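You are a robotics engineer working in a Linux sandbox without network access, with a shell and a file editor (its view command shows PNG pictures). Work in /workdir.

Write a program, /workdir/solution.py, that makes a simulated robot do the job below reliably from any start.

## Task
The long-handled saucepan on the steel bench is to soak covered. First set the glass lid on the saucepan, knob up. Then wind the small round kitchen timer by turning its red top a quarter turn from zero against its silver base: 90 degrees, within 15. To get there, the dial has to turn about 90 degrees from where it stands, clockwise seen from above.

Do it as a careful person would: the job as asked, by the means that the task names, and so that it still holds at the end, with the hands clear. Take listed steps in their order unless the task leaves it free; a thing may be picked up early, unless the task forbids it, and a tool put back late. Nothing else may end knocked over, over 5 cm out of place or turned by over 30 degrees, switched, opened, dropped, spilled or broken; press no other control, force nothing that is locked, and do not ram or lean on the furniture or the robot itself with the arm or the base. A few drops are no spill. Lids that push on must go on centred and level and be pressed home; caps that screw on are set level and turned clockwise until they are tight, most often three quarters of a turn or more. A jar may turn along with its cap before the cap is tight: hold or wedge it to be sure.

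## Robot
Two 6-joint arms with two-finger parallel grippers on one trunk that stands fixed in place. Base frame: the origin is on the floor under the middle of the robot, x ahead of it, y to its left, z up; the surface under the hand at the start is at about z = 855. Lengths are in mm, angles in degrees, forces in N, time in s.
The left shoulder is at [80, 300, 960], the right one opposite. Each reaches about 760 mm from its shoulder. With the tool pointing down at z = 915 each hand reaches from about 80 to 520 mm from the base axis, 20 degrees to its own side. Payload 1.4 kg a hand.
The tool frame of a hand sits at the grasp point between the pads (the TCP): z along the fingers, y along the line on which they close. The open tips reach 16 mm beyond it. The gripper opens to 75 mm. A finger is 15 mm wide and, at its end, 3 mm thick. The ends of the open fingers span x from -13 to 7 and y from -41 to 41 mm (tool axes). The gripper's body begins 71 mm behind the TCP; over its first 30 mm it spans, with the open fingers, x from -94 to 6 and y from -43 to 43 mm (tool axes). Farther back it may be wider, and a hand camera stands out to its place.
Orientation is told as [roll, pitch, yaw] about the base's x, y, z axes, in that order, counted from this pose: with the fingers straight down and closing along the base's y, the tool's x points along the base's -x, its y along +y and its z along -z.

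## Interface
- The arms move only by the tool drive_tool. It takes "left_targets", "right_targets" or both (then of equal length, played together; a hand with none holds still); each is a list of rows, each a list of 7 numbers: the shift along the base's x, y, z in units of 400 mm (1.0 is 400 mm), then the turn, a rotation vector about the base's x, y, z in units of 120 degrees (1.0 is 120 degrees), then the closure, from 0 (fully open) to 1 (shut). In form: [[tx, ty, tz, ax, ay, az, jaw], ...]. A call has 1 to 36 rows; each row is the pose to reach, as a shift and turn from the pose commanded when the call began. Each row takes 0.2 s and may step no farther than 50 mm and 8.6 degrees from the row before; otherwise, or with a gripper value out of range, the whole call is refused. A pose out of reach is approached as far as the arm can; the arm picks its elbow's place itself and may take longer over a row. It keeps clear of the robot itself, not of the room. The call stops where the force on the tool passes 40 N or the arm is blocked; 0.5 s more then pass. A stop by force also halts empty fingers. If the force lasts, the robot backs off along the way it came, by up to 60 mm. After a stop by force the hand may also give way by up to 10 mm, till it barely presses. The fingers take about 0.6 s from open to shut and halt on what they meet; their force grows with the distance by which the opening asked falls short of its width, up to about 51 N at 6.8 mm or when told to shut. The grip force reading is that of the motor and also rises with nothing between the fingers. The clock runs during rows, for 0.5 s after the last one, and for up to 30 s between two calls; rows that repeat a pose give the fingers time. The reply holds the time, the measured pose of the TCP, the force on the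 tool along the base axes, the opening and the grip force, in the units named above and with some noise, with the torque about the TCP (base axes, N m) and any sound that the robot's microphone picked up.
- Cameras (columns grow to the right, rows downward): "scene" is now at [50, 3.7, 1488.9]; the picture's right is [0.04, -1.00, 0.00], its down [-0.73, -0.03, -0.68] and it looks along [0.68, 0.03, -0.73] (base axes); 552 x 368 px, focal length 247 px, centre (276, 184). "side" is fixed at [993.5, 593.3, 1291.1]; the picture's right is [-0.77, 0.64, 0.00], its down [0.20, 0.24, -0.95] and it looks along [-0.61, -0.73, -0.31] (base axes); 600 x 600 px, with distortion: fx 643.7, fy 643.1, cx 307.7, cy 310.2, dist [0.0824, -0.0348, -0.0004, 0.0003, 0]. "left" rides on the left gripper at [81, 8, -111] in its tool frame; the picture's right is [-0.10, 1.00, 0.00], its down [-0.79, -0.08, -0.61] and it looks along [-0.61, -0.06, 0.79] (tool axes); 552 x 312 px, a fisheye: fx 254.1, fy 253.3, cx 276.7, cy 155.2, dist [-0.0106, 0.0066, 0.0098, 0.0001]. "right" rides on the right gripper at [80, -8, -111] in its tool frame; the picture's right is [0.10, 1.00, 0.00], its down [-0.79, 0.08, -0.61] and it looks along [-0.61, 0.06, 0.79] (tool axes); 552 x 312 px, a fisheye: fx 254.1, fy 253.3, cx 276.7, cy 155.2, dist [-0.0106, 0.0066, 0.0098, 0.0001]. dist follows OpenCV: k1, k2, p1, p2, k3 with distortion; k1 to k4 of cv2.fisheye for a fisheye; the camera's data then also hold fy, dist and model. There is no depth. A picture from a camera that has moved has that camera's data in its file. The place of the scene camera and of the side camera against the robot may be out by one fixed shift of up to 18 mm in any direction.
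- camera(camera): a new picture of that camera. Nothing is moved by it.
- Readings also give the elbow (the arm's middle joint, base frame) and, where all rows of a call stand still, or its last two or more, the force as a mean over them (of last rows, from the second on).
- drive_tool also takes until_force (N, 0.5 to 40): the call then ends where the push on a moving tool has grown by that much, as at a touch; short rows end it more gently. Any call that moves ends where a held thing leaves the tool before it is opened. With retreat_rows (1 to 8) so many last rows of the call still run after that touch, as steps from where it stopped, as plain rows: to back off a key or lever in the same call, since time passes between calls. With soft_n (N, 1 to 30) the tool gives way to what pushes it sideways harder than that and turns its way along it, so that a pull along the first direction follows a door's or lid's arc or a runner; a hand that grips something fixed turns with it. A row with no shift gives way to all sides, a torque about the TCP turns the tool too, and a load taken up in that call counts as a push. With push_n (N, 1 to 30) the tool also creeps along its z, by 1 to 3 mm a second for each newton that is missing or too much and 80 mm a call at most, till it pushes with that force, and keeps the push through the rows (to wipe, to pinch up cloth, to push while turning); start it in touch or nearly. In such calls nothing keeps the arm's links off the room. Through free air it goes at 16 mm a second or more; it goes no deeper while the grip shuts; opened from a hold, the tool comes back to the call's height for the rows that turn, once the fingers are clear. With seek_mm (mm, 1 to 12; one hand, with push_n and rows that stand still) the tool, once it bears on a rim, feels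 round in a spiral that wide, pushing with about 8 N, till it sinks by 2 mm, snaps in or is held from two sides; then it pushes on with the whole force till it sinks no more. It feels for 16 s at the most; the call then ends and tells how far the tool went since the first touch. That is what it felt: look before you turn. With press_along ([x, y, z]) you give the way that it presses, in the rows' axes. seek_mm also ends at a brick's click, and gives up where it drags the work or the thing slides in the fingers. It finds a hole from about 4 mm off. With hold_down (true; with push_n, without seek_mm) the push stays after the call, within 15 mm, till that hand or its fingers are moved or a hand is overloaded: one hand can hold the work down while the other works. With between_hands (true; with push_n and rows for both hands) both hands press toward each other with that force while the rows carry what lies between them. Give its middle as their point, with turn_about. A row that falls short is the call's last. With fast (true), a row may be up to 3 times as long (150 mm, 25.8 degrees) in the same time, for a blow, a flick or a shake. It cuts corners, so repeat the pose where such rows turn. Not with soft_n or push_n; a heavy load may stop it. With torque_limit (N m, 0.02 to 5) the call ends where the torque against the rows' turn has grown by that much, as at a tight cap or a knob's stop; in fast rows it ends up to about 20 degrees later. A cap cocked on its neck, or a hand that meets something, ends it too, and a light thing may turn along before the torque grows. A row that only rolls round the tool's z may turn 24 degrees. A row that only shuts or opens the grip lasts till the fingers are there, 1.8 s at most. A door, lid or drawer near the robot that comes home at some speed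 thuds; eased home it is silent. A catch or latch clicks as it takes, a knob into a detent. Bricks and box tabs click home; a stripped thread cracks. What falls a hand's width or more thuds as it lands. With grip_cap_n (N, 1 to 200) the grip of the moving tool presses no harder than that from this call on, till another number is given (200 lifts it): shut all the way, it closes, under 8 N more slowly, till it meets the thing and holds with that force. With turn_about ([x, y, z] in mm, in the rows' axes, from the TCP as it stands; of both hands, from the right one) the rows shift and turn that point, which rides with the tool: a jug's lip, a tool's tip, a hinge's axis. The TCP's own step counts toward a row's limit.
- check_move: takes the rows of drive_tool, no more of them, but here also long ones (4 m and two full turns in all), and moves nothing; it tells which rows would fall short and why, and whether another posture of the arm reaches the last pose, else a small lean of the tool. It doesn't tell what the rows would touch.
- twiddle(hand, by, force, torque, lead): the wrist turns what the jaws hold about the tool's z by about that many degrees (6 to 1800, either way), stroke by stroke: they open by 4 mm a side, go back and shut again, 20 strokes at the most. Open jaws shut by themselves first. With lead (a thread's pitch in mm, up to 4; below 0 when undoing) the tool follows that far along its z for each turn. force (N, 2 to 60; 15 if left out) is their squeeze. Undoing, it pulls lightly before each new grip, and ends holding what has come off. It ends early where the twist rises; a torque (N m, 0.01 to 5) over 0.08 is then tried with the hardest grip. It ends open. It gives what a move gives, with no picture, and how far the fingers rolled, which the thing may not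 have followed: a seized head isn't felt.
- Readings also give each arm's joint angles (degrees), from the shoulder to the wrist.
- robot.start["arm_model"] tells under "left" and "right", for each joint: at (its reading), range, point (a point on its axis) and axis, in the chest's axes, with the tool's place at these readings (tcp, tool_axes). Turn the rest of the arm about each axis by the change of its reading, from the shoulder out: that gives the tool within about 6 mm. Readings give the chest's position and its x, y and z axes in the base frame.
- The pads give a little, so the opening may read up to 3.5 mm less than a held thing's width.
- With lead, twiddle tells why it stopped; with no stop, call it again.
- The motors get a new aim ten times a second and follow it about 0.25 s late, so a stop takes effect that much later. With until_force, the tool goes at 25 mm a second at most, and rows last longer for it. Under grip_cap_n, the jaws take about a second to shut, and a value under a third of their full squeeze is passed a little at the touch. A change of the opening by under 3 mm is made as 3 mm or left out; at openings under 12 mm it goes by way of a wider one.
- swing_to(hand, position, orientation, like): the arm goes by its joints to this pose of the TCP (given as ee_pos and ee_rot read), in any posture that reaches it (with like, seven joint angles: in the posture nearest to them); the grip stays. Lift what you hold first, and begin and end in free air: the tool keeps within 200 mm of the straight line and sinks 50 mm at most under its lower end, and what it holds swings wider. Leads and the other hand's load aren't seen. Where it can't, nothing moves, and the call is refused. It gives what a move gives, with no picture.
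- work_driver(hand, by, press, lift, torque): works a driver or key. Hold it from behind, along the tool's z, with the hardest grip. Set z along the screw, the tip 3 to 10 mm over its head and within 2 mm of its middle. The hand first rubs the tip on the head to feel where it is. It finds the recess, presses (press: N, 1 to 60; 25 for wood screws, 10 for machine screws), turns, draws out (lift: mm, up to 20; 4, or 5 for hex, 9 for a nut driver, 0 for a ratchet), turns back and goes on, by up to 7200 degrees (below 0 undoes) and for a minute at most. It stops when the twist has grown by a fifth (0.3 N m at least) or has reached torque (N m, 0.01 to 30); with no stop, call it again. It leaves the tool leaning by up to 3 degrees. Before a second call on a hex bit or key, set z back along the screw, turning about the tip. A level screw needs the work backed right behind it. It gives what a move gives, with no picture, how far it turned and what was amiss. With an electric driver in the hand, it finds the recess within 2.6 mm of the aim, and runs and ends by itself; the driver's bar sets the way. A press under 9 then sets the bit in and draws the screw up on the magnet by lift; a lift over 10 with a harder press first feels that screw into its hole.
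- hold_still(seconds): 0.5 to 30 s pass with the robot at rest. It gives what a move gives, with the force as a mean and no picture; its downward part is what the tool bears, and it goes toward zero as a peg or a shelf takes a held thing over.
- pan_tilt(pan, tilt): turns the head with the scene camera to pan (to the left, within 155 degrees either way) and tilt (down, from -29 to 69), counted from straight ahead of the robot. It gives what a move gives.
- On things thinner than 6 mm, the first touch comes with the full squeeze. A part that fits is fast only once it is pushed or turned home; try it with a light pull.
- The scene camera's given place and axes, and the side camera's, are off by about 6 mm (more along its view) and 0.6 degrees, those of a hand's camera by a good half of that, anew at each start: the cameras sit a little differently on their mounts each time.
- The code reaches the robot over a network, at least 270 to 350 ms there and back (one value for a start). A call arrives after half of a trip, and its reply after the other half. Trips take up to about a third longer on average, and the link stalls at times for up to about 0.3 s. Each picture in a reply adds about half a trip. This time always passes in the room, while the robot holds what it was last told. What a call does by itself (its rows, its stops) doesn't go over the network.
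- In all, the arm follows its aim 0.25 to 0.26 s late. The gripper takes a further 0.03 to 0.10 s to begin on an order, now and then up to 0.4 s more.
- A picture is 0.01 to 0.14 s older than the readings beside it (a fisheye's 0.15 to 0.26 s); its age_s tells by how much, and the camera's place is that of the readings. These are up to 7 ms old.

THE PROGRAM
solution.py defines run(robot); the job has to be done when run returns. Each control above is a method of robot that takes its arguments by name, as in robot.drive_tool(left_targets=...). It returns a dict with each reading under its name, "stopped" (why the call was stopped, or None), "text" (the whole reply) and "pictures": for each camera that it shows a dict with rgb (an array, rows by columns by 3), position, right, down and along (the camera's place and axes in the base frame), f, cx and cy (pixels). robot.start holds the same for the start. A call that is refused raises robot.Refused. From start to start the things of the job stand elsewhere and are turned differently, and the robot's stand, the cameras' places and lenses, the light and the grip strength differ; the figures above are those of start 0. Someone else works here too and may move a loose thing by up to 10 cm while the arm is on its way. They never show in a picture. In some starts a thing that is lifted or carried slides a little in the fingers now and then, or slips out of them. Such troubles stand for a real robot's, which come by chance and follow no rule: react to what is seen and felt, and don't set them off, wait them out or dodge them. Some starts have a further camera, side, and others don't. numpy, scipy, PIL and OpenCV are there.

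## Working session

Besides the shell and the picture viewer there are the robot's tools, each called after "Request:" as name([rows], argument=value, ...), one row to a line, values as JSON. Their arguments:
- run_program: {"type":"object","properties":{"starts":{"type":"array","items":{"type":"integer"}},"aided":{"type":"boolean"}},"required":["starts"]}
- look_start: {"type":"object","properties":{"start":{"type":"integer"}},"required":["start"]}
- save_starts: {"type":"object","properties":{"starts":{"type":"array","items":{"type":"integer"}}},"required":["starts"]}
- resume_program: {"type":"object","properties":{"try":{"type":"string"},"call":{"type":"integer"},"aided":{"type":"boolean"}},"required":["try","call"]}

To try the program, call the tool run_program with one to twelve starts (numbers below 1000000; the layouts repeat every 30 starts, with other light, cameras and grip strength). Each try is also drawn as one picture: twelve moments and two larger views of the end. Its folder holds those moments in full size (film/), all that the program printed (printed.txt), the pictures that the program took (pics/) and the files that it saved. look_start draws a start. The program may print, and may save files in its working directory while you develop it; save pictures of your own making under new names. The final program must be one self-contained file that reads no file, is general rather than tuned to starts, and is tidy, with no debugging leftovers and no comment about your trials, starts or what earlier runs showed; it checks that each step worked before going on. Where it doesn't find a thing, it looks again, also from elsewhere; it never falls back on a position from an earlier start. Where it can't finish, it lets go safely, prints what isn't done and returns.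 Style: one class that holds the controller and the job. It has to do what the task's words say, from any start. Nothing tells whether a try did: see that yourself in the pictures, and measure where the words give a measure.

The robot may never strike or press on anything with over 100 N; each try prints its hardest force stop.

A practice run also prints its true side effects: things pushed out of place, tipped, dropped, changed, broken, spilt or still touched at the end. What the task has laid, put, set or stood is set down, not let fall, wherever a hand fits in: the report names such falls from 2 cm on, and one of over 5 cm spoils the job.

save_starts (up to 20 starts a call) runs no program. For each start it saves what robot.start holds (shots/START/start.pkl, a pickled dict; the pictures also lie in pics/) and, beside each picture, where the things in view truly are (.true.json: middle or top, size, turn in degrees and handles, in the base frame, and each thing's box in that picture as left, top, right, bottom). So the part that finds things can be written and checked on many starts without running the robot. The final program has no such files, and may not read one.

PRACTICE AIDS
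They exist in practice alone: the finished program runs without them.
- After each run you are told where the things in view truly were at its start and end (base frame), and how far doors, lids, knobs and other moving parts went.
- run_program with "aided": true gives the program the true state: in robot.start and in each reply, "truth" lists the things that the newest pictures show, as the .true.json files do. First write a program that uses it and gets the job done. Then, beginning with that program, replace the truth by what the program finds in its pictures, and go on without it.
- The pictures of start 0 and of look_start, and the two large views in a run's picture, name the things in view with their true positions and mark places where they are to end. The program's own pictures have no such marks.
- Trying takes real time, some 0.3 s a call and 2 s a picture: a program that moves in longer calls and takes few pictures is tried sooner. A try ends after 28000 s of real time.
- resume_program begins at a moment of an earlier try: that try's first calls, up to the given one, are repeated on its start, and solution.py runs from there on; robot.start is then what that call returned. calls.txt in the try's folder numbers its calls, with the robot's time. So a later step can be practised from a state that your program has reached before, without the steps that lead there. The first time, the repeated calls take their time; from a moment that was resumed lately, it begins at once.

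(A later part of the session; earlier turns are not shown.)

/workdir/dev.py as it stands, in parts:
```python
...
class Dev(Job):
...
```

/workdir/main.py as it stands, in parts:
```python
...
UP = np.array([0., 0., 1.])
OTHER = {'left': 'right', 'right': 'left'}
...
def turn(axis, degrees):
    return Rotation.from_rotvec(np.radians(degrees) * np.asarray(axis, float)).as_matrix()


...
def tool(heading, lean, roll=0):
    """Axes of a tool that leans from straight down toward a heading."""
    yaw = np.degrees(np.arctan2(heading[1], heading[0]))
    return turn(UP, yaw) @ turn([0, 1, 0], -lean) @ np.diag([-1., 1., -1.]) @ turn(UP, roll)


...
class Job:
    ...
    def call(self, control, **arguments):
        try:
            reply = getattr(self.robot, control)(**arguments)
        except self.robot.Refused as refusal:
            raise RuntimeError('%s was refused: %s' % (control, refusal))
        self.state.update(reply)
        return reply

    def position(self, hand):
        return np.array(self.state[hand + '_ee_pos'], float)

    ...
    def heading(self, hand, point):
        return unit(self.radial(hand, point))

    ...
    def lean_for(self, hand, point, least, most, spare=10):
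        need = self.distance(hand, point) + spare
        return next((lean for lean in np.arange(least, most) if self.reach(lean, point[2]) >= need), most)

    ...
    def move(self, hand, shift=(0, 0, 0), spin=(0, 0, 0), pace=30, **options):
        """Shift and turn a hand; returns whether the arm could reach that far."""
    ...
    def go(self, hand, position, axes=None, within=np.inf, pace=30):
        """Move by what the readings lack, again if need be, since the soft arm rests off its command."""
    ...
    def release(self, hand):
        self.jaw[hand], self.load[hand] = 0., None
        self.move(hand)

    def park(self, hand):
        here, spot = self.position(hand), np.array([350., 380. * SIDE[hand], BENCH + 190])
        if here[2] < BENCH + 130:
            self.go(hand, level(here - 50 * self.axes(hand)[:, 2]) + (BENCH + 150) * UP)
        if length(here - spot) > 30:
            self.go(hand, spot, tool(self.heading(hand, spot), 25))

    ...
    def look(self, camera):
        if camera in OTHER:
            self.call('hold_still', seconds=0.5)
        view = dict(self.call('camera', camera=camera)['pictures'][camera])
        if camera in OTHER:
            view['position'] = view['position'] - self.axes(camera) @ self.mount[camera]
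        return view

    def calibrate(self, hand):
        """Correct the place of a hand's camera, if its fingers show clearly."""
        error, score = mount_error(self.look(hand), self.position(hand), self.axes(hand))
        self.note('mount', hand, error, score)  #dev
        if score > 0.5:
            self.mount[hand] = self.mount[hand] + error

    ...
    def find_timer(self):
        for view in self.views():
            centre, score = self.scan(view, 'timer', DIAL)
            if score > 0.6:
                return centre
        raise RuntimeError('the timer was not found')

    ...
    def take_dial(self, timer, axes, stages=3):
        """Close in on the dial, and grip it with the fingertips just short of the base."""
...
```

```bash
cd /workdir; grep -n "SETBACK\|LAID" runs/018_start8/debug.txt | head -8; n=$(grep -n "LAID" runs/018_start8/debug.txt | tail -1 | cut -d: -f1); tail -n +$n runs/018_start8/debug.txt | sed 's/ F \[[^]]*\]//; s/ cpu.*//; s/  */ /g; s/| lid.*tim/| tim/' | head -34 | cut -c1-220
```

```text
12:   # SETBACK the lid has moved
32:   # SETBACK the knob slipped out of the right hand
57:   # SETBACK the held lid is not where it was expected
65:   # SETBACK the knob slipped out of the right hand
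126:   # LAID [13.   8.2  4.5] 0.6
146:   # SETBACK the dial slipped out of the left hand
158:   # SETBACK the timer was not found
168:   # SETBACK the timer was not found
 # LAID [13. 8.2 4.5] 0.6
123 206.3 right [-176.3 -389.2 18.1] [ -6.2 35.6 -46.7] 0.0 -> [ 347.7 -380.9 1048.7] [-0.4, -25.8, -15.5] 75.2 | tim [381.0, 37.0, 872.0] 0 0.0 
124 209.2 left [-83.2 251.5 -32.1] [ 1.2 14.4 39.4] 0.0 -> [ 351.8 380.6 1044.7] [0.1, -25.1, 15.1] 75.2 | tim [381.0, 37.0, 872.0] 0 0.0 
 # fit scene 25 timer score 0.86 [381.7 49.5 910.4] off [-158.3 49.5 -0.6] tip 0.3
127 214.8 left [ -33.5 -317.7 -49.3] [-0.1 0.1 -8.1] 0.0 -> [317.5 64. 995.4] [-0.5, -24.6, 7.1] 75.2 | tim [381.0, 37.0, 872.0] 0 0.0 
 # fit left 26 timer score 0.92 [377.3 21.5 915.5] off [ -4.4 -28. 5.1] tip 3.1
130 219.4 left [ 48.2 -43.8 -46.7] [ 0.6 -0.3 0.2] 0.0 -> [362.5 21.4 949.5] [0.3, -24.9, 7.0] 75.2 | tim [381.0, 37.0, 872.0] 0 0.0 
 # fit left 27 timer score 0.87 [378.6 26. 913.9] off [ 1.4 4.5 -1.6] tip 0.8
133 223.1 left [ 10.9 3.8 -25.6] [-0.3 -0.1 -0. ] 0.0 -> [376.2 21.5 929.2] [-0.3, -25.8, 7.2] 75.2 | tim [381.0, 37.0, 872.0] 0 0.0 
134 224.3 left [-2.7 3.7 -5.3] [0.2 0.8 0. ] 0.0 -> [373.6 25.6 920.7] [0.3, -25.1, 7.1] 75.2 | tim [381.0, 37.0, 872.0] 0 0.0 
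135 225.6 left [-0.1 -0.4 3.2] [-0.3 0.1 -0.1] 0.0 -> [372.5 26.7 920.6] [0.3, -24.5, 7.2] 75.2 | tim [381.0, 37.0, 872.0] 0 0.0 
136 226.9 left [ 1. -1.5 3.3] [-0.2 -0.5 -0.2] 0.0 -> [373.3 26.3 921.3] [0.2, -24.7, 6.9] 75.2 | tim [381.0, 37.0, 872.0] 0 0.0 
 # fit left 28 timer score 0.89 [378.6 28.2 914.5] off [-0.1 2.3 0.5] tip 0.5
139 230.4 left [ 2.6 1.3 -6. ] [-0.1 -0.3 0.1] 0.0 -> [377.2 24.3 920.9] [-0.5, -25.4, 7.2] 75.2 | tim [381.0, 37.0, 872.0] 0 0.0 
140 231.7 left [-1.3 3.2 -5.6] [0.4 0.5 0.1] 0.0 -> [376. 27. 914.7] [-0.2, -25.2, 7.1] 75.2 | tim [381.0, 37.0, 872.0] 0 0.0 
141 233.4 left [0. 0. 0.] [0. 0. 0.] 1.0 -> [374.7 27.8 914.4] [0.1, -24.9, 7.0] 61.2 | tim [381.0, 37.0, 872.0] 0 0.0 
142 235.1 left [ 0. 0. 40.] [0. 0. 0.] 1.0 -> [372.8 30.6 943.3] [1.4, -23.9, 6.5] 61.2 | tim [378.0, 40.0, 901.0] 2 0.0 
143 236.5 left [ 4.5 25.3 7.7] [-0.6 -0.6 -3.5] 1.0 -> [379.8 54.9 953.9] [0.7, -24.3, 3.3] 61.2 | tim [384.0, 63.0, 911.0] 1 0.0 
144 238.0 left [ 5.2 25.1 -2.9] [-0.6 -0.7 -3.6] 1.0 -> [384.7 80.4 949.5] [0.1, -24.7, -0.1] 61.2 | tim [388.0, 87.0, 906.0] 1 0.0 
145 242.6 left [ 0.3 -0.4 65.5] [-89.9 6.1 -6. ] 1.0 -> [ 387.3 78. 1023.7] [-90.7, 0.1, 18.6] 4.8 | tim [383.0, 81.0, 886.0] 90 0.0 stopped in row 14 (left hand): the held thing left the tool; the commanded pose is now 
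 # SETBACK the dial slipped out of the left hand
146 244.3 left [0. 0. 0.] [0. 0. 0.] 0.0 -> [ 387.2 77.5 1023.7] [-90.7, 0.1, 18.5] 74.4 | tim [383.0, 81.0, 886.0] 90 0.0 
147 248.1 left [-37.2 302.5 21.3] [90.8 7.3 17.3] 0.0 -> [ 350.6 377.5 1041.4] [-0.6, -24.2, 15.6] 74.4 | tim [383.0, 81.0, 886.0] 90 0.0 
 # fit scene 29 timer score 0.34 [648.9 140.7 915.2] off [108.9 140.7 4.2] tip 0.0
 # fit scene 30 timer score 0.35 [206.8 229.9 906. ] off [-333.2 229.9 -5. ] tip 0.4
 # fit scene 31 timer score 0.31 [653.5 142.6 907.4] off [113.5 142.6 -3.6] tip 0.1
154 257.8 left [ 29.4 -227.7 143.4] [ -0.2 19.5 -26.6] 0.0 -> [ 360.8 290.7 1101.8] [0.9, -18.1, 4.4] 74.4 | tim [383.0, 81.0, 886.0] 90 0.0 
157 261.5 left [-10.8 89.3 -56.8] [ 0.3 -6.9 10.7] 0.0 -> [ 352.2 379.9 1045.1] [0.8, -24.1, 15.1] 74.4 | tim [383.0, 81.0, 886.0] 90 0.0 
 # fit left 32 timer score 0.34 [688. 2.7 905. ] off [148. 2.7 -6. ] tip 5.4
158 263.6 right [ 32. 231.3 135.5] [ 1.1 21.1 26.5] 0.0 -> [ 360.7 -288.7 1102.1] [-1.2, -18.1, -4.4] 75.2 | tim [383.0, 81.0, 886.0] 90 0.0 
161 267.4 right [-10.8 -91.4 -57.3] [ -0.1 -7. -10.5] 0.0 -> [ 350.9 -380.2 1043.8] [-0.2, -24.4, -15.3] 75.2 | tim [383.0, 81.0, 886.0] 90 0.0 
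 # fit right 33 timer score 0.36 [596.7 132. 910.5] off [ 56.7 132. -0.5] tip 10.2
 # SETBACK the timer was not found
 # fit scene 34 timer score 0.30 [650.9 142.7 910.9] off [110.9 142.7 -0.1] tip 0.0
```

View /workdir/runs/018_start8/film.png

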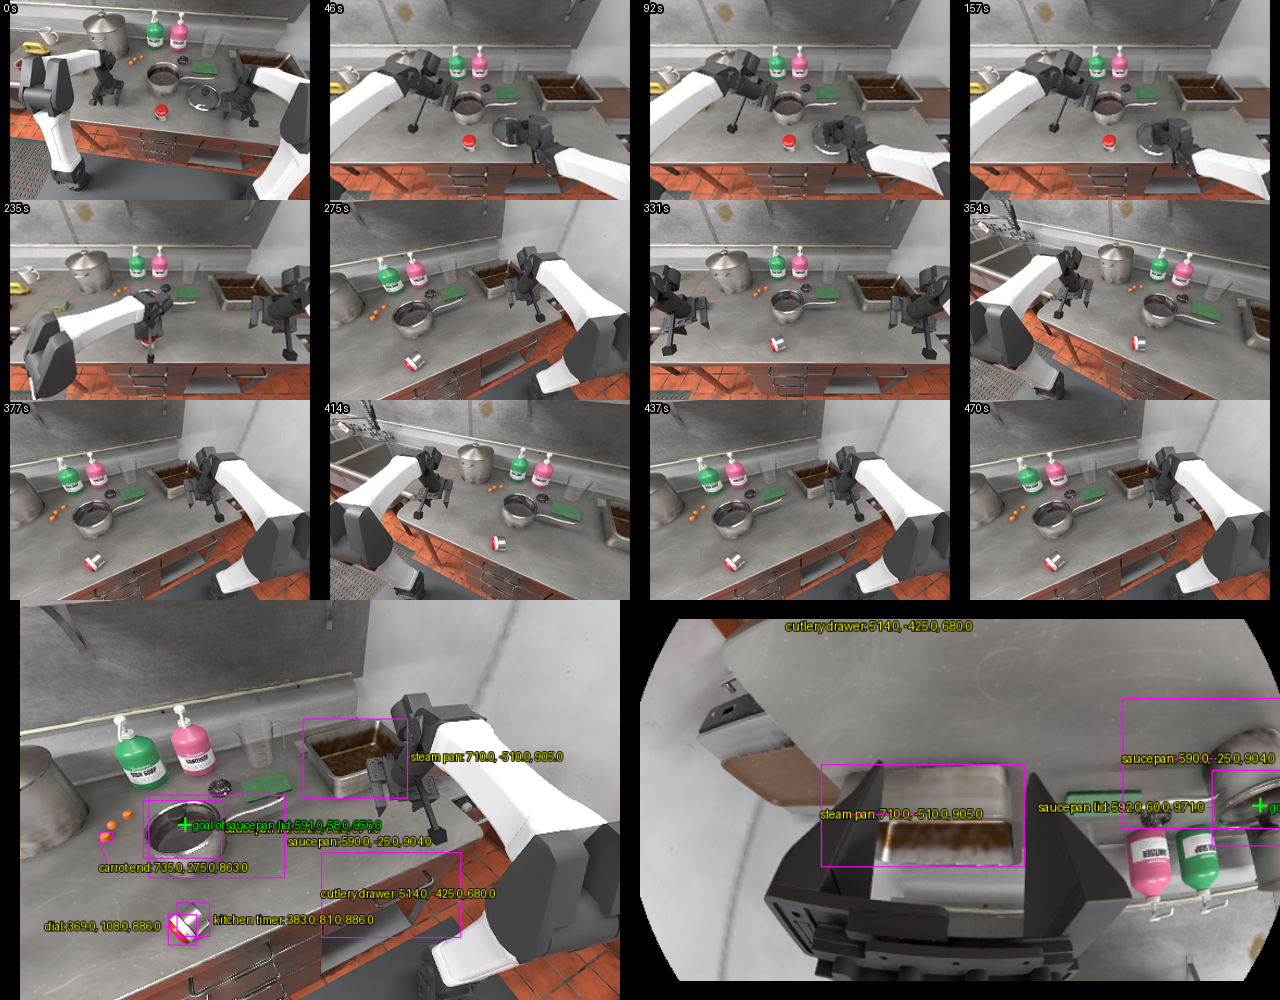

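```bash
cd /workdir; ls -la --time-style=full-iso ex*.py aid.py job.py | cut -c30-; for f in exbase.py ex1.py ex2.py ex3.py; do echo "== $f"; head -c 2600 $f; done; ls runs | tr '\n' ' '
```

```text
1 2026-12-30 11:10:33.302845199 +0000 aid.py
0 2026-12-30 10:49:19.258288862 +0000 ex1.py
4 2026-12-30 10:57:03.403537524 +0000 ex2.py
7 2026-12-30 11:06:06.180470338 +0000 ex3.py
8 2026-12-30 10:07:15.388492111 +0000 exbase.py
2 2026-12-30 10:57:03.400047522 +0000 exp.py
2 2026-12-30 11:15:50.193065176 +0000 job.py
== exbase.py
import numpy as np, pickle, time
from scipy.spatial.transform import Rotation as Rot
np.set_printoptions(precision=1,suppress=True,linewidth=200)
R0=np.diag([-1.,1,-1])
def rot(axis,deg): return Rot.from_rotvec(np.radians(deg)*np.asarray(axis,float)).as_matrix()
def tool(yaw,lean,roll=0): return rot([0,0,1],yaw)@rot([0,1,0],-lean)@R0@rot([0,0,1],roll)
SH={'left':np.array([60,300.]),'right':np.array([60,-300.])}
def bearing(h,p): d=np.array(p[:2])-SH[h]; return np.degrees(np.arctan2(d[1],d[0]))
class X:
    def __init__(s,robot):
        s.r=robot;s.last=dict(robot.start);s.log=[('start',{},robot.start)];s.jaw={'left':0,'right':0};s.truth={}
        s.note(robot.start)
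    def note(s,o):
        for t in o.get('truth',[]) or []:
            if isinstance(t,dict): s.truth[t['name']]=t
    def call(s,n,**k):
        o=getattr(s.r,n)(**k);s.log.append((n,k,o));s.last.update(o);s.note(o);return o
    def pose(s,h): return np.array(s.last[h+'_ee_pos']),Rot.from_euler('xyz',s.last[h+'_ee_rot'],degrees=True).as_matrix()@R0
    def rel(s,h,d,w=(0,0,0),jaw=None,step=35,astep=7,hold=1,tag='',**k):
        d=np.array(d,float);w=np.array(w,float)
        if jaw is not None:s.jaw[h]=jaw
        n=int(max(1,np.ceil(np.linalg.norm(d)/step),np.ceil(np.linalg.norm(w)/astep)))
        rows=[list(d*min(1,(i+1)/n)/400)+list(w*min(1,(i+1)/n)/120)+[s.jaw[h]] for i in range(n+hold)]
        p0=s.pose(h)[0]
        o=s.call('drive_tool',**{h+'_targets':rows},**k)
        print(len(s.log)-1,tag,h,'d',d,'w',w,'moved',s.pose(h)[0]-p0,'pos',s.last[h+'_ee_pos'],s.last[h+'_ee_rot'],'F',s.last[h+'_wrist_force'],s.last[h+'_wrist_torque'],'w',s.last[h+'_width'],s.last[h+'_finger_force'],'t',s.last['t'],o['stopped'],list(o.get('pictures',{})))
        return o
    def go(s,h,p,R=None,**k):
        p0,r0=s.pose(h)
        w=np.zeros(3) if R is None else Rot.from_matrix(R@r0.T).as_rotvec(degrees=True)
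        return s.rel(h,np.array(p)-p0,w,**k)
    def cam(s,c): return s.call('camera',camera=c)
    def save(s): pickle.dump(s.log,open('log.pkl','wb'))
    def T(s,n='saucepan lid'):
        t=s.truth[n];return t
    def show(s,tag=''):
        l=s.truth['saucepan lid'];p=s.truth['saucepan']
        print('   TRUTH',tag,'lid',l['centre'],'tilt',l['tilt'],'yaw',l['yaw'],'knob',l['handles'][0],l['foot_top_z'],'pan',p['centre'],p['yaw'],p['tilt'])
    def showt(s,tag=''):
        t=s.truth['kitchen timer'];d=s.truth['dial']
        print('   TRUTH',tag,'timer',t['centre'],'yaw',t['yaw'],'tilt',t['tilt'],'dial',d['now'])
    def pan(s):
        p=s.truth['saucepan'];a=np.radians(p['yaw']);return == ex1.py
def lean_of(R): return np.degrees(np.arccos(-R[2,2]))
def pick(x,h,L=58,cap=200):
    for n in range(4):
        x.rel(h,[0,0,0],jaw=0,hold=2)
        k=np.array(x.T()['handles'][0]);b=bearing(h,k);u=unit(b)
        x.go(h,k-30*u+[0,0,30],tool(b,L))
        k=np.array(x.T()['handles'][0])
        x.go(h,k,tool(b,L));x.go(h,k,tool(b,L))
        x.rel(h,[0,0,0],jaw=1,hold=2,grip_cap_n=cap)
        x.rel(h,[0,0,38],-4*x.pose(h)[1][:,1]);x.show('lift')
        if x.last[h+'_width']<30: continue
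        x.rel(h,[-60,0,0]);x.show('pull')
        if x.last[h+'_width']<30: continue
        x.rel(h,[0,0,110]);x.show('up')
        if x.last[h+'_width']>30: return
def run(robot):
    x=X(robot);h='right'
    def off():
        l=x.T();d=np.r_[np.array(l['centre'][:2])-x.pan(),0];k=np.array(l['handles'][0])-x.pose(h)[0]
        return f"rad {d@u:.1f} lat {d@v:.1f} z {l['centre'][2]} tilt {l['tilt']} pan {x.pan()} lean {lean_of(x.pose(h)[1]):.1f} k {np.array([k@u,k@v,k[2]])} w {x.last[h+'_width']} {x.last[h+'_finger_force']}"
    res=[];L=58
    try:
        x.rel('right',[0,0,70])
        pick(x,h)
        c=np.r_[x.pan(),1025];b=bearing(h,c);u=unit(b);v=unit(b+90)
        x.go(h,c,tool(b,L+2))
        for r,l in ((5,0),(0,6),(-6,-3),(6,-6),(-7,5),(9,4)):
            o=r*u+l*v
            for i in range(3):
                if x.last[h+'_width']<30: return
                x.rel(h,np.r_[x.pan()+o[:2]-x.T()['centre'][:2],992-x.T()['centre'][2]],(lean_of(x.pose(h)[1])-L-2)*v)
            print('   HOVER',r,l,off())
            x.rel(h,[0,0,-20],2*v,step=5);print('   DOWN',off())
            x.rel(h,[0,0,-18],2*v,step=5,grip_cap_n=6);print('   DOWN',off())
            prev=np.zeros(3)
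            for rad in (8,13):
                pts=[rad*(np.cos(a)*u+np.sin(a)*v) for a in np.radians(np.arange(0,361,30))]
                for part in (pts[:7],pts[7:]):
                    x.call('drive_tool',right_targets=[list((p-prev)/400)+[0,0,0,1] for p in part]);prev=part[-1];print('   STIR',rad,off())
            x.rel(h,-prev);print('   BACK',off())
            x.rel(h,[0,0,0],jaw=0,hold=3);print('   OPEN',off());res.append((r,l,off()))
            k=np.array(x.T()['handles'][0])
            x.go(h,k,tool(b,L));x.go(h,k,tool(b,L))
            x.rel(h,[0,0,0],jaw=1,hold=2,grip_cap_n=200)
            x.rel(h,[0,0,60],-4*x.pose(h)[1][:,1])
        x.rel(h,[0,0,-60],step=5);x.rel(h,[0,0,0],jaw=0,hold=3)
    finally:
        x.save()
        print('.\n'*30)
== ex2.py
def run(robot):
    x=X(robot);h='right'
    def off():
        l=x.T();d=np.r_[np.array(l['centre'][:2])-x.pan(),0];k=np.array(l['handles'][0])-x.pose(h)[0]
        return f"rad {d@u:.1f} lat {d@v:.1f} z {l['centre'][2]} tilt {l['tilt']} pan {x.pan()} lean {lean_of(x.pose(h)[1])-L0:.1f} k {np.array([k@u,k@v,k[2]])}"
    res=[];L=60
    try:
        x.rel('right',[0,0,70]);x.rel('left',[0,0,90])
        c=np.r_[x.pan(),948];bl=bearing('left',c)
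        x.go('left',c-160*unit(bl)+[0,0,125],tool(bl,42));x.cam('left');x.cam('scene')
        pick(x,h,L)
        L0=L
        c=np.r_[x.pan(),1035];b=bearing(h,c);u=unit(b);v=unit(b+90)
        x.go(h,c,tool(b,L))
        for r,l in ((0,0),(0,5),(0,-5),(-4,3),(4,-3),(-4,-3),(4,3),(0,8)):
            o=(r-5)*u+l*v
            for i in range(3):
                if x.last[h+'_width']<30: return
                x.rel(h,np.r_[x.pan()+o[:2]-x.T()['centre'][:2],1012-8*i-x.T()['centre'][2]],(lean_of(x.pose(h)[1])-L0+4)*v)
            print('   HOVER',r,l,off());x.cam('left')
            lag=0
            for i in range(14):
                z0=x.pose(h)[0][2]
                if x.T()['centre'][2]>984: d=np.r_[.7*(x.pan()+o[:2]-x.T()['centre'][:2]),-6];lag=0
                else: d=(2.5*u if lag>3 else 0)+np.array([0,0,-6])
                x.rel(h,d,step=3);lag+=6+x.pose(h)[0][2]-z0
                print('   DOWN',round(lag),off())
                if lag>26:break
            x.rel(h,[0,0,0],jaw=0,hold=3);print('   OPEN',r,l,off());x.cam('left');x.cam('scene')
            k=np.array(x.T()['handles'][0])
            x.go(h,k,tool(b,L));x.go(h,k,tool(b,L))
            x.rel(h,[0,0,0],jaw=1,hold=2,grip_cap_n=200)
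            L0=lean_of(x.pose(h)[1])
            x.rel(h,[0,0,80],-2*x.pose(h)[1][:,1])
        x.rel(h,[0,0,-80],step=5);x.rel(h,[0,0,0],jaw=0,hold=3)
    finally:
        x.save()
        print(('.'*99+'\n')*30)
== ex3.py
def run(robot):
    x=X(robot);h='left'
    def tm():
        c=np.array(x.truth['kitchen timer']['centre']);d=np.array(x.truth['dial']['centre']);a=(d-c)/np.linalg.norm(d-c)
        return c,a
    def sh(tag):
        c,a=tm();print('   TIMER',tag,c,(a*100).round(),x.truth['kitchen timer']['tilt'],'dial',x.truth['dial']['now'],'L',(c-x.pose('left')[0])@x.pose('left')[1],'R',(c-x.pose('right')[0])@x.pose('right')[1],x.last['left_width'],x.last['right_width'],x.last['t'])
    try:
        x.rel('left',[0,0,90]);x.rel('right',[0,0,90]);x.cam('scene')
        c,a=tm();b=bearing(h,c);u=unit(b);L=25;RG=tool(b,L)
        x.go(h,c+[0,0,110]-45*u,RG);x.cam(h)
        c,a=tm()
        x.go(h,c+[0,0,70]-12*u,RG);x.cam(h)
        c,a=tm();g=c+[0,0,39]
        x.go(h,g+[0,0,8],RG);x.go(h,g,RG);x.cam(h)
        x.rel(h,[0,0,0],jaw=1,hold=2,grip_cap_n=40);sh('grip');x.cam(h)
        pg,RG=x.pose(h)
        x.rel(h,[0,0,70]-20*u);sh('lift')
        S=np.array([x.pan()[0]-190,50,1000]);Y=rot([0,0,1],-8)
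        RL=Y@rot([1,0,0],-90)@rot([0,0,1],-b)@RG
        x.go(h,S+[0,30,15],RL);x.go(h,S+[0,30,0],RL);sh('station');x.cam(h)
        ax=x.pose(h)[1]@RG.T@[0,0,1];print(ax)
        c,a=tm();RR=Y@tool(90,90,-46)
        x.go('right',c-130*ax,RR);x.cam('right')
        x.go('right',c-60*ax,RR);x.go('right',c-60*ax,RR);x.cam('right');x.cam('left');x.cam('scene');x.cam('side');sh('near')
        c,a=tm()
        x.go('right',c-8*ax,RR);x.go('right',c-8*ax,RR);x.cam('right');x.cam('left');sh('in')
        x.rel('right',[0,0,0],jaw=1,hold=2,grip_cap_n=40);sh('grip2');x.cam('right');x.cam('left')
        for i in range(3):
            x.rel('right',[0,0,0],31*x.pose('right')[1][:,2]);sh('turn');x.cam('right');x.cam('left')
        x.cam('side')
        x.rel('right',[0,0,0],jaw=0,hold=2);sh('open')
        x.rel('right',-110*ax);sh('away');x.cam('right')
        x.go(h,pg+[0,0,60]-20*u,RG);x.go(h,pg+[0,0,20],RG);sh('over');x.cam(h)
        for i in range(6): x.rel(h,[0,0,-6],step=3);sh('down')
        x.rel(h,[0,0,0],jaw=0,hold=2);sh('let go')
        x.rel(h,[0,0,70]-40*u);sh('end');x.cam(h)
    finally:
        x.save()
        print(('.'*9+'\n')*400)
003_start0 004_start0 005_start16 006_start1 006_start13 006_start19 006_start28 006_start4 006_start5 007_start16 008_start0 009_start0 010_start0 011_start16 012_start16 013_start0 013_start1 013_start2 013_start3 013_start4 013_start5 014_start11 014_start12 014_start14 014_start15 014_start17 014_start20 014_start25 014_start26 014_start6 014_start9 015_start0 015_start11 015_start26 016_start11 017_start11 017_start14 017_start15 017_start20 017_start3 017_start6 018_start1 018_start12 018_start14 018_start15 018_start29 018_start8 
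```

```bash
cd /workdir; for r in 003_start0 004_start0 005_start16; do echo "== $r"; ls runs/$r; grep -i "TRUTH.*timer\|push" runs/$r/printed.txt | cut -c1-170 | head -24; grep -c . runs/$r/calls.txt; grep -i "push\|twiddle" runs/$r/calls.txt | cut -c1-200 | head -8; done
```

```text
== 003_start0
calls.txt
film
film.png
log.pkl
pics
printed.txt
solution.py
{'stopped': None, 'text': 'right hand would fall short: row 1 (row 1: the arm is stretched; short by 164.0 mm and 0.0 degrees; no clear posture reaches the last pose from
44
== 004_start0
calls.txt
film
film.png
log.pkl
pics
printed.txt
solution.py
52
== 005_start16
calls.txt
film
film.png
log.pkl
pics
printed.txt
solution.py
   TRUTH  timer [427.0, 165.0, 872.0] yaw 134.0 tilt 0 dial 0.0
   TRUTH shut timer [427.0, 166.0, 872.0] yaw 134.0 tilt 0 dial 0.0
   TRUTH  timer [425.0, 170.0, 872.0] yaw 120.0 tilt 0 dial 0.1
   TRUTH  timer [426.0, 168.0, 872.0] yaw 105.0 tilt 0 dial 0.1
   TRUTH  timer [426.0, 168.0, 872.0] yaw 105.0 tilt 0 dial 0.1
   TRUTH  timer [424.0, 169.0, 872.0] yaw 90.0 tilt 0 dial 0.1
   TRUTH  timer [424.0, 169.0, 872.0] yaw 90.0 tilt 0 dial 0.1
   TRUTH  timer [423.0, 170.0, 872.0] yaw 77.0 tilt 0 dial 1.8
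   TRUTH  timer [423.0, 170.0, 872.0] yaw 77.0 tilt 0 dial 1.8
   TRUTH  timer [419.0, 166.0, 872.0] yaw 62.0 tilt 0 dial 1.9
turn -15 {'push_n': 15} [418.6, 164.9, 911.2] [0.6, 0.4, -63.5] [1.9, -2.8, 15.3] [0.21, 0.45, 0.19] 60.8 [25.0, 33.5, 0.0, 76.9, 69.6, 90.7, -38.5] None
   TRUTH  timer [418.0, 165.0, 872.0] yaw 52.0 tilt 0 dial 6.8
   TRUTH open timer [418.0, 165.0, 872.0] yaw 52.0 tilt 0 dial 6.5
   TRUTH  timer [418.0, 165.0, 872.0] yaw 52.0 tilt 0 dial 6.4
   TRUTH  timer [418.0, 165.0, 872.0] yaw 52.0 tilt 0 dial 3.2
   TRUTH  timer [418.0, 165.0, 872.0] yaw 52.0 tilt 0 dial 1.0
30
```

```bash
cd /workdir; sed -n '/^def run/,$p' runs/005_start16/solution.py; cut -c1-210 runs/005_start16/printed.txt | tail -42
```

```text
def run(robot):
    x=X(robot);h='left'
    try:
        x.call('pan_tilt',pan=0,tilt=45);x.cam('scene')
        x.rel(h,[0,0,80])
        k=np.r_[x.T('dial')['centre'][:2],912];b=bearing(h,k)
        R=tool(b+45,0)
        x.go(h,k+[0,0,40],R);x.go(h,k+[0,0,40],R);x.cam(h)
        x.go(h,k,R);x.go(h,k,R);x.cam(h);x.showt()
        x.rel(h,[0,0,0],jaw=1,hold=4);x.cam(h);x.showt('shut')
        for i in range(2):turn(x,h,x.pose(h)[0],-15)
        x.cam(h)
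        for i in range(3):
            x.rel(h,[0,0,-8]);x.showt()
            turn(x,h,x.pose(h)[0],-15)
        x.cam(h)
        turn(x,h,x.pose(h)[0],-15,push_n=15);x.cam(h);x.cam('side')
        x.rel(h,[0,0,0],jaw=0,hold=3);x.showt('open');x.cam(h)
        x.rel(h,[0,0,60]);x.showt();x.cam(h)
        x.call('hold_still',seconds=30);x.showt()
        x.call('hold_still',seconds=30);x.showt()
    finally: x.save()
3  left d [ 0.  0. 80.] w [0. 0. 0.] moved [-0.8  0.3 73.7] pos [396.3, 298.7, 959.3] [0.1, 1.0, -0.7] F [-0.3, -0.3, -2.3] [0.02, -0.02, -0.01] w 75.0 0.0 t 3.2 None []
4  left d [  30.7 -133.7   -7.3] w [ 0.1 -1.  25.5] moved [  30.6 -133.4    1.3] pos [426.9, 165.3, 960.6] [-0.3, -1.1, 24.6] F [-6.3, 2.5, -2.2] [-0.08, -0.02, -0.06] w 75.0 0.0 t 5.0 None []
5  left d [ 0.1 -0.3 -8.6] w [-0.2  1.1  0.2] moved [ 1.4  0.  -6.2] pos [428.3, 165.3, 954.4] [-0.2, -0.8, 24.8] F [0.6, 0.6, 1.0] [0.0, 0.05, -0.03] w 75.0 0.1 t 6.3 None []
7  left d [ -1.3  -0.3 -42.4] w [-0.2  0.8  0. ] moved [ -0.7  -0.3 -40.6] pos [427.6, 165.0, 913.8] [0.2, -0.1, 24.9] F [-1.0, 0.6, 1.5] [0.04, 0.01, -0.03] w 75.0 0.1 t 8.1 None []
8  left d [-0.6  0.  -1.8] w [-0.2  0.  -0.1] moved [-0.1 -0.3 -2.1] pos [427.5, 164.7, 911.7] [0.3, -0.1, 24.9] F [-0.7, 0.3, 1.9] [0.02, 0.01, -0.02] w 75.0 0.1 t 9.3 None []
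   TRUTH  timer [427.0, 165.0, 872.0] yaw 134.0 tilt 0 dial 0.0
10  left d [0. 0. 0.] w [0. 0. 0.] moved [-0.2 -0.2 -0.1] pos [427.3, 164.5, 911.6] [0.1, 0.1, 24.8] F [-4.3, 1.1, 0.6] [0.08, -0.05, 0.02] w 60.8 52.6 t 11.8 None []
   TRUTH shut timer [427.0, 166.0, 872.0] yaw 134.0 tilt 0 dial 0.0
turn -15 {} [425.0, 167.9, 911.6] [0.3, 0.4, 10.9] [-5.7, 2.8, 0.9] [-0.02, -0.06, 0.11] 60.8 [16.9, 36.6, 0.0, 71.7, 72.2, 90.1, 27.8] None
   TRUTH  timer [425.0, 170.0, 872.0] yaw 120.0 tilt 0 dial 0.1
turn -15 {} [425.9, 165.7, 912.0] [0.3, 0.3, -4.4] [-1.6, 0.8, 1.6] [0.07, -0.09, 0.05] 60.8 [18.7, 38.0, 0.0, 69.5, 73.0, 90.2, 14.3] None
   TRUTH  timer [426.0, 168.0, 872.0] yaw 105.0 tilt 0 dial 0.1
15  left d [ 0.  0. -8.] w [0. 0. 0.] moved [ 0.3 -0.1 -0.3] pos [426.2, 165.6, 911.7] [0.3, 0.3, -4.4] F [5.7, -2.0, 6.9] [0.16, -0.02, 0.09] w 60.8 52.9 t 17.4 None []
   TRUTH  timer [426.0, 168.0, 872.0] yaw 105.0 tilt 0 dial 0.1
turn -15 {} [424.4, 166.5, 911.5] [0.5, 0.5, -19.0] [0.9, 0.4, 6.3] [0.07, -0.02, 0.09] 60.8 [20.2, 38.0, 0.0, 69.5, 73.0, 90.5, 1.2] None
   TRUTH  timer [424.0, 169.0, 872.0] yaw 90.0 tilt 0 dial 0.1
17  left d [ 0.  0. -8.] w [0. 0. 0.] moved [ 0.1 -0.1 -0.3] pos [424.5, 166.4, 911.2] [0.5, 0.5, -19.0] F [6.6, -1.5, 11.0] [0.02, 0.12, 0.13] w 60.8 53.3 t 20.4 None []
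   TRUTH  timer [424.0, 169.0, 872.0] yaw 90.0 tilt 0 dial 0.1
turn -15 {} [423.1, 167.2, 911.5] [0.6, 0.8, -34.0] [3.3, -1.0, 10.3] [-0.07, 0.05, 0.16] 60.8 [21.8, 37.5, 0.0, 70.5, 72.7, 90.7, -12.2] None
   TRUTH  timer [423.0, 170.0, 872.0] yaw 77.0 tilt 0 dial 1.8
19  left d [ 0.  0. -8.] w [0. 0. 0.] moved [-0.3  0.1 -0.2] pos [422.8, 167.3, 911.3] [0.7, 0.3, -34.0] F [4.3, -2.1, 14.4] [0.06, 0.4, 0.08] w 60.8 52.9 t 23.4 None []
   TRUTH  timer [423.0, 170.0, 872.0] yaw 77.0 tilt 0 dial 1.8
turn -15 {} [419.7, 164.4, 911.2] [0.6, 0.4, -49.0] [3.2, -2.1, 14.2] [-0.05, 0.25, 0.13] 60.8 [23.8, 35.4, 0.0, 73.8, 70.9, 90.8, -25.2] None
   TRUTH  timer [419.0, 166.0, 872.0] yaw 62.0 tilt 0 dial 1.9
turn -15 {'push_n': 15} [418.6, 164.9, 911.2] [0.6, 0.4, -63.5] [1.9, -2.8, 15.3] [0.21, 0.45, 0.19] 60.8 [25.0, 33.5, 0.0, 76.9, 69.6, 90.7, -38.5] None
   TRUTH  timer [418.0, 165.0, 872.0] yaw 52.0 tilt 0 dial 6.8
25  left d [0. 0. 0.] w [0. 0. 0.] moved [-0.3 -0.6  1.8] pos [418.3, 164.3, 913.0] [0.7, 0.3, -63.5] F [0.7, -0.6, 0.9] [0.01, 0.02, 0.01] w 74.8 0.1 t 30.9 None []
   TRUTH open timer [418.0, 165.0, 872.0] yaw 52.0 tilt 0 dial 6.5
27  left d [ 0.  0. 60.] w [0. 0. 0.] moved [ 5.7 -0.6 24.9] pos [424.0, 163.7, 937.9] [0.3, 0.8, -64.8] F [-8.7, 3.9, -2.8] [-0.03, -0.01, 0.08] w 74.8 0.0 t 32.8 None []
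   TRUTH  timer [418.0, 165.0, 872.0] yaw 52.0 tilt 0 dial 6.4
   TRUTH  timer [418.0, 165.0, 872.0] yaw 52.0 tilt 0 dial 3.2
   TRUTH  timer [418.0, 165.0, 872.0] yaw 52.0 tilt 0 dial 1.0
```

```bash
cd /workdir; cat > x2.py <<'E'

def run(robot):
    j = Dev(robot)
    try:
        for h in OTHER: j.calibrate(h)
        for h in OTHER: j.park(h)
        dial = j.find_timer()
        radial = j.heading('left', dial); out = turn(UP, 45) @ radial
        lean = j.lean_for('left', dial + 15 * UP, 8, 50, spare=42); axes = tool(out, lean)
        j.go('left', dial + 85 * UP - lean * out - 30 * radial, axes)
        c, top = j.take_dial((dial, UP), axes)
        def sh(tag):
            t = j.truth['kitchen timer']; s = j.state
            print(tag, 'tim', t['centre'], t['yaw'], t['tilt'], 'dial', j.truth['dial']['now'], 'z', s['left_ee_pos'][2], s['left_ee_rot'], 'F', s['left_wrist_force'], 'Tz', s['left_wrist_torque'][2], str(s['stopped'] or '')[:40])
        j.move('left', grip_cap_n=200)
        sh('lean %d' % lean)
        for N in (30, 22, 15):
            o = dict(push_n=N, press_along=[0, 0, -1])
            j.call('drive_tool', left_targets=[[0] * 6 + [1]] * 6, **o)
            rows = [[0, 0, 0, 0, 0, -min(k, 8) * 30 / 8 / 120, 1] for k in range(1, 10)]
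            j.call('drive_tool', left_targets=rows, turn_about=list(c - j.position('left')), **o); sh('N %d' % N)
            j.look('left')
        j.move('left', 25 * UP); j.release('left'); j.move('left', 60 * UP); sh('end')
    except Exception: print(traceback.format_exc()[-900:])
    finally: pickle.dump(j.shots, open('shots.pkl', 'wb'))
E
cat main.py dev.py x2.py > solution.py
```

```text
(no output)
```

Request:
run_program(starts=[16,6,29,11], aided=true)

```text
start 16: the program ran to its end; ended at 54 s after 38 calls; force stops 0; side effects: none; picture: runs/019_start16/film.png
truly, at the start (base frame, mm): saucepan lid middle [520.0, -170.0, 884.0], turned -90.0 degrees; saucepan middle [580.0, -33.0, 904.0], turned -90.0 degrees; dial middle [427.0, 165.0, 903.0], turned to 0.0 degrees (shut 0.0, open 355.0); kitchen timer middle [427.0, 165.0, 872.0], turned 134.0 degrees; cutlery drawer middle [514.0, -425.0, 680.0], slid to 0.0 (shut 0.0, open 400.0); utensil drawer middle [519.0, 45.0, 704.0], slid to 0.0 (shut 0.0, open 400.0); carrot end middle [735.0, 275.0, 863.0], turned -10.0 degrees; sponge middle [620.0, 580.0, 871.0]; scouring pad middle [750.0, -190.0, 860.0], turned -90.0 degrees; steam pan middle [710.0, -510.0, 905.0], turned -90.0 degrees; carrot end middle [775.0, 260.0, 863.0], turned -90.0 degrees; carrot end middle [800.0, 220.0, 863.0], turned -50.0 degrees
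truly, at the end (base frame, mm): saucepan lid middle [520.0, -170.0, 884.0], turned -90.0 degrees; saucepan middle [580.0, -33.0, 904.0], turned -90.0 degrees; dial middle [429.0, 159.0, 903.0], turned to 68.9 degrees (shut 0.0, open 355.0); kitchen timer middle [429.0, 159.0, 872.0], turned 114.0 degrees; utensil drawer middle [519.0, 45.0, 704.0], slid to 0.0 (shut 0.0, open 400.0); carrot end middle [735.0, 275.0, 863.0], turned -10.0 degrees; carrot end middle [775.0, 260.0, 863.0], turned -90.0 degrees; carrot end middle [800.0, 220.0, 863.0], turned -50.0 degrees; cutlery drawer middle [514.0, -425.0, 680.0], slid to 0.0 (shut 0.0, open 400.0); steam pan middle [710.0, -510.0, 905.0], turned -90.0 degrees; steel scourer middle [790.0, -50.0, 872.0], turned -90.0 degrees
truly, parts that move: dial turns from 0 (shut) to 355 (open) degrees: 0 at the start, 0 to 69.4 on the way, 68.9 at the end; cutlery drawer slides from 0 (shut) to 400 (open) mm: 0 at the start, 0 to 0 on the way, 0 at the end; utensil drawer slides from 0 (shut) to 400 (open) mm: 0 at the start, 0 to 0 on the way, 0 at the end; towel drawer slides from 0 (shut) to 400 (open) mm: 0 at the start, 0 to 0 on the way, 0 at the end
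lean 8 tim [427.0, 166.0, 872.0] 134.0 0 dial 0.0 z 911.9 [-0.3, -8.2, 23.9] F [-1.2, -0.3, 1.5] Tz -0.03 
N 30 tim [425.0, 165.0, 873.0] 130.0 1 dial 25.0 z 908.7 [-0.7, -10.7, -4.9] F [-2.4, -1.3, 27.5] Tz 0.22 
N 22 tim [425.0, 165.0, 872.0] 129.0 0 dial 53.2 z 909.5 [0.2, -10.8, -34.2] F [-5.3, 0.8, 22.5] Tz 0.18 
N 15 tim [428.0, 159.0, 872.0] 115.0 0 dial 69.3 z 910.9 [0.7, -11.7, -64.1] F [0.1, -1.9, 18.4] Tz 0.2 
end tim [429.0, 159.0, 872.0] 114.0 0 dial 68.9 z 948.2 [-0.5, -7.0, -66.0] F [-1.5, 2.0, -2.2] Tz 0.02

start 6: the program ran to its end; ended at 63 s after 41 calls; force stops 0; side effects: kitchen timer was pushed out of place; kitchen timer is still touched; picture: runs/019_start6/film.png
truly, at the start (base frame, mm): saucepan lid middle [570.0, -220.0, 884.0], turned -90.0 degrees; saucepan middle [630.0, -83.0, 904.0], turned -90.0 degrees; dial middle [576.0, 145.0, 903.0], turned to 0.0 degrees (shut 0.0, open 355.0); kitchen timer middle [576.0, 145.0, 872.0], turned 59.0 degrees; cutlery drawer middle [564.0, -475.0, 680.0], slid to 0.0 (shut 0.0, open 400.0); sponge middle [670.0, 530.0, 871.0]; utensil drawer middle [569.0, -5.0, 704.0], slid to 0.0 (shut 0.0, open 400.0); carrot end middle [785.0, 225.0, 863.0], turned -10.0 degrees; scouring pad middle [800.0, -240.0, 860.0], turned -90.0 degrees; carrot end middle [825.0, 210.0, 863.0], turned -90.0 degrees; steam pan middle [760.0, -560.0, 905.0], turned -90.0 degrees
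truly, at the end (base frame, mm): saucepan lid middle [570.0, -220.0, 884.0], turned -90.0 degrees; saucepan middle [631.0, -110.0, 904.0], turned -85.0 degrees; dial middle [639.0, 86.0, 903.0], turned to 8.8 degrees (shut 0.0, open 355.0); kitchen timer middle [639.0, 86.0, 872.0], turned -3.0 degrees; utensil drawer middle [569.0, -5.0, 704.0], slid to 0.0 (shut 0.0, open 400.0); carrot end middle [785.0, 225.0, 863.0], turned -10.0 degrees; carrot end middle [825.0, 210.0, 863.0], turned -90.0 degrees; carrot end middle [850.0, 170.0, 863.0], turned -50.0 degrees; steel scourer middle [840.0, -100.0, 872.0], turned -90.0 degrees; towel drawer middle [562.0, -5.0, 511.0], slid to 0.0 (shut 0.0, open 400.0); dish soap bottle middle [1000.0, 100.0, 947.0], turned -90.0 degrees; scouring pad middle [800.0, -240.0, 860.0], turned -90.0 degrees; stock pot middle [910.0, 390.0, 951.0], turned 0.0 degrees; dish soap pump middle [981.0, 100.0, 1074.0], slid to -0.0 (shut 0.0, open 20.0); sanitiser bottle middle [1000.0, -60.0, 947.0], turned -90.0 degrees; sponge middle [670.0, 530.0, 871.0]
truly, parts that move: dial turns from 0 (shut) to 355 (open) degrees: 0 at the start, 0 to 10.9 on the way, 8.8 at the end; cutlery drawer slides from 0 (shut) to 400 (open) mm: 0 at the start, 0 to 0 on the way, 0 at the end; utensil drawer slides from 0 (shut) to 400 (open) mm: 0 at the start, 0 to 0 on the way, 0 at the end; dish soap pump slides from 0 (shut) to 20 (open) mm: -0 at the start, -0 to -0 on the way, -0 at the end; towel drawer slides from 0 (shut) to 400 (open) mm: 0 at the start, 0 to 0 on the way, 0 at the end; sanitiser pump slides from 0 (shut) to 20 (open) mm: -0 at the start, -0 to -0 on the way, -0 at the end
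lean 35 tim [576.0, 145.0, 872.0] 59.0 0 dial 0.0 z 911.5 [0.0, -34.8, 27.7] F [-3.0, 1.5, 0.7] Tz 0.03 
N 30 tim [620.0, 139.0, 872.0] 36.0 0 dial 7.0 z 906.1 [-1.2, -48.2, -0.2] F [-6.5, -0.3, 14.7] Tz 0.18 
N 22 tim [649.0, 119.0, 873.0] 17.0 0 dial 9.8 z 876.6 [7.2, -52.7, -33.4] F [0.0, -0.1, 2.8] Tz 0.04 stopped in row 9 (left hand): the arm wa
N 15 tim [649.0, 85.0, 875.0] -8.0 4 dial 9.7 z 874.2 [14.3, -56.7, -64.6] F [-8.0, 1.3, 12.7] Tz 0.94 
end tim [639.0, 86.0, 872.0] -3.0 0 dial 8.8 z 881.8 [6.2, -50.3, -61.7] F [0.5, -0.2, -3.3] Tz 0.04

start 29: the program ran to its end; ended at 58 s after 39 calls; force stops 0; side effects: none; picture: runs/019_start29/film.png
truly, at the start (base frame, mm): saucepan lid middle [520.0, -170.0, 884.0], turned -90.0 degrees; saucepan middle [580.0, -33.0, 904.0], turned -90.0 degrees; dial middle [350.0, 195.0, 903.0], turned to 0.0 degrees (shut 0.0, open 355.0); kitchen timer middle [350.0, 195.0, 872.0], turned 79.0 degrees; cutlery drawer middle [514.0, -425.0, 680.0], slid to 0.0 (shut 0.0, open 400.0); utensil drawer middle [519.0, 45.0, 704.0], slid to 0.0 (shut 0.0, open 400.0); carrot end middle [735.0, 275.0, 863.0], turned -10.0 degrees; sponge middle [620.0, 580.0, 871.0]; scouring pad middle [750.0, -190.0, 860.0], turned -90.0 degrees; steam pan middle [710.0, -510.0, 905.0], turned -90.0 degrees; carrot end middle [775.0, 260.0, 863.0], turned -90.0 degrees; carrot end middle [800.0, 220.0, 863.0], turned -50.0 degrees
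truly, at the end (base frame, mm): saucepan lid middle [520.0, -170.0, 884.0], turned -90.0 degrees; saucepan middle [580.0, -33.0, 904.0], turned -90.0 degrees; dial middle [351.0, 183.0, 903.0], turned to 32.9 degrees (shut 0.0, open 355.0); kitchen timer middle [351.0, 183.0, 872.0], turned 24.0 degrees; utensil drawer middle [519.0, 45.0, 704.0], slid to 0.0 (shut 0.0, open 400.0); cutlery drawer middle [514.0, -425.0, 680.0], slid to 0.0 (shut 0.0, open 400.0); steam pan middle [710.0, -510.0, 905.0], turned -90.0 degrees; carrot end middle [735.0, 275.0, 863.0], turned -10.0 degrees
truly, parts that move: dial turns from 0 (shut) to 355 (open) degrees: 0 at the start, 0 to 33.4 on the way, 32.9 at the end; cutlery drawer slides from 0 (shut) to 400 (open) mm: 0 at the start, 0 to 0 on the way, 0 at the end; utensil drawer slides from 0 (shut) to 400 (open) mm: 0 at the start, 0 to 0 on the way, 0 at the end; towel drawer slides from 0 (shut) to 400 (open) mm: 0 at the start, 0 to 0 on the way, 0 at the end
lean 8 tim [350.0, 195.0, 872.0] 79.0 0 dial 0.0 z 911.1 [0.2, -8.0, 25.2] F [-0.5, 0.1, 1.5] Tz 0.02 
N 30 tim [350.0, 195.0, 872.0] 79.0 0 dial 27.6 z 906.0 [-0.6, -10.0, -3.7] F [-5.3, 1.8, 28.4] Tz 0.17 
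N 22 tim [360.0, 188.0, 872.0] 55.0 0 dial 33.4 z 908.8 [-0.5, -13.0, -33.4] F [-1.4, 1.9, 22.2] Tz 0.05 
N 15 tim [368.0, 176.0, 874.0] 25.0 4 dial 33.4 z 910.5 [3.7, -14.4, -64.3] F [-0.5, -1.0, 16.0] Tz 0.08 
end tim [351.0, 183.0, 872.0] 24.0 0 dial 32.9 z 957.8 [-0.7, -7.2, -64.4] F [0.9, 1.4, -1.7] Tz -0.01

start 11: the program ran to its end; ended at 58 s after 39 calls; force stops 1, the hardest at 53 N; side effects: kitchen timer was pushed out of place; picture: runs/019_start11/film.png
truly, at the start (base frame, mm): saucepan lid middle [620.0, -120.0, 884.0], turned -90.0 degrees; saucepan middle [680.0, 17.0, 904.0], turned -90.0 degrees; dial middle [542.0, 325.0, 903.0], turned to 0.0 degrees (shut 0.0, open 355.0); kitchen timer middle [542.0, 325.0, 872.0], turned -32.0 degrees; cutlery drawer middle [614.0, -375.0, 680.0], slid to 0.0 (shut 0.0, open 400.0); utensil drawer middle [619.0, 95.0, 704.0], slid to 0.0 (shut 0.0, open 400.0); carrot end middle [835.0, 325.0, 863.0], turned -10.0 degrees; steam pan middle [810.0, -460.0, 905.0], turned -90.0 degrees
truly, at the end (base frame, mm): saucepan lid middle [620.0, -120.0, 884.0], turned -90.0 degrees; saucepan middle [680.0, 17.0, 904.0], turned -90.0 degrees; dial middle [579.0, 301.0, 903.0], turned to 37.8 degrees (shut 0.0, open 355.0); kitchen timer middle [579.0, 301.0, 872.0], turned -77.0 degrees; carrot end middle [835.0, 325.0, 863.0], turned -10.0 degrees; utensil drawer middle [619.0, 95.0, 704.0], slid to 0.0 (shut 0.0, open 400.0); carrot end middle [875.0, 310.0, 863.0], turned -90.0 degrees; towel drawer middle [612.0, 95.0, 511.0], slid to 0.0 (shut 0.0, open 400.0); stock pot middle [960.0, 490.0, 951.0], turned 0.0 degrees; cutlery drawer middle [614.0, -375.0, 680.0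], slid to 0.0 (shut 0.0, open 400.0); steel scourer middle [890.0, 0.0, 872.0], turned -90.0 degrees
truly, parts that move: dial turns from 0 (shut) to 355 (open) degrees: 0 at the start, 0 to 39.6 on the way, 37.8 at the end; cutlery drawer slides from 0 (shut) to 400 (open) mm: 0 at the start, 0 to 0 on the way, 0 at the end; utensil drawer slides from 0 (shut) to 400 (open) mm: 0 at the start, 0 to 0 on the way, 0 at the end; towel drawer slides from 0 (shut) to 400 (open) mm: 0 at the start, 0 to 0 on the way, 0 at the end
lean 22 tim [541.0, 325.0, 872.0] -32.0 0 dial -0.0 z 914.6 [0.1, -21.7, 49.3] F [3.7, -0.4, 0.4] Tz 0.01 
N 30 tim [550.0, 327.0, 872.0] -30.0 0 dial 30.3 z 909.6 [0.1, -28.4, 19.2] F [-5.8, -1.8, 22.5] Tz 0.17 
N 22 tim [588.0, 327.0, 872.0] -48.0 1 dial 39.6 z 911.2 [2.9, -36.0, -10.4] F [-3.7, 2.2, 21.7] Tz 0.03 
N 15 tim [600.0, 315.0, 876.0] -77.0 8 dial 39.2 z 914.7 [13.7, -34.3, -45.3] F [-4.0, 2.3, 16.3] Tz 0.07 
Traceback (most recent call last):
  File "solution.py", line 778, in run
    j.move('left', 25 * UP); j.release('left'); j.move('left', 60 * UP); sh('end')
                             ~~~~~~~~~^^^^^^^^
  File "solution.py", line 316, in release
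    self.move(hand)
    ~~~~~~~~~^^^^^^
  File "solution.py", line 295, in move
    raise RuntimeError(reply['stopped'])
RuntimeError: stopped in row 2 (left hand): the force on the tool passed its limit at 53 N (the readings are from after the stop); the commanded pose is now the measured one
```

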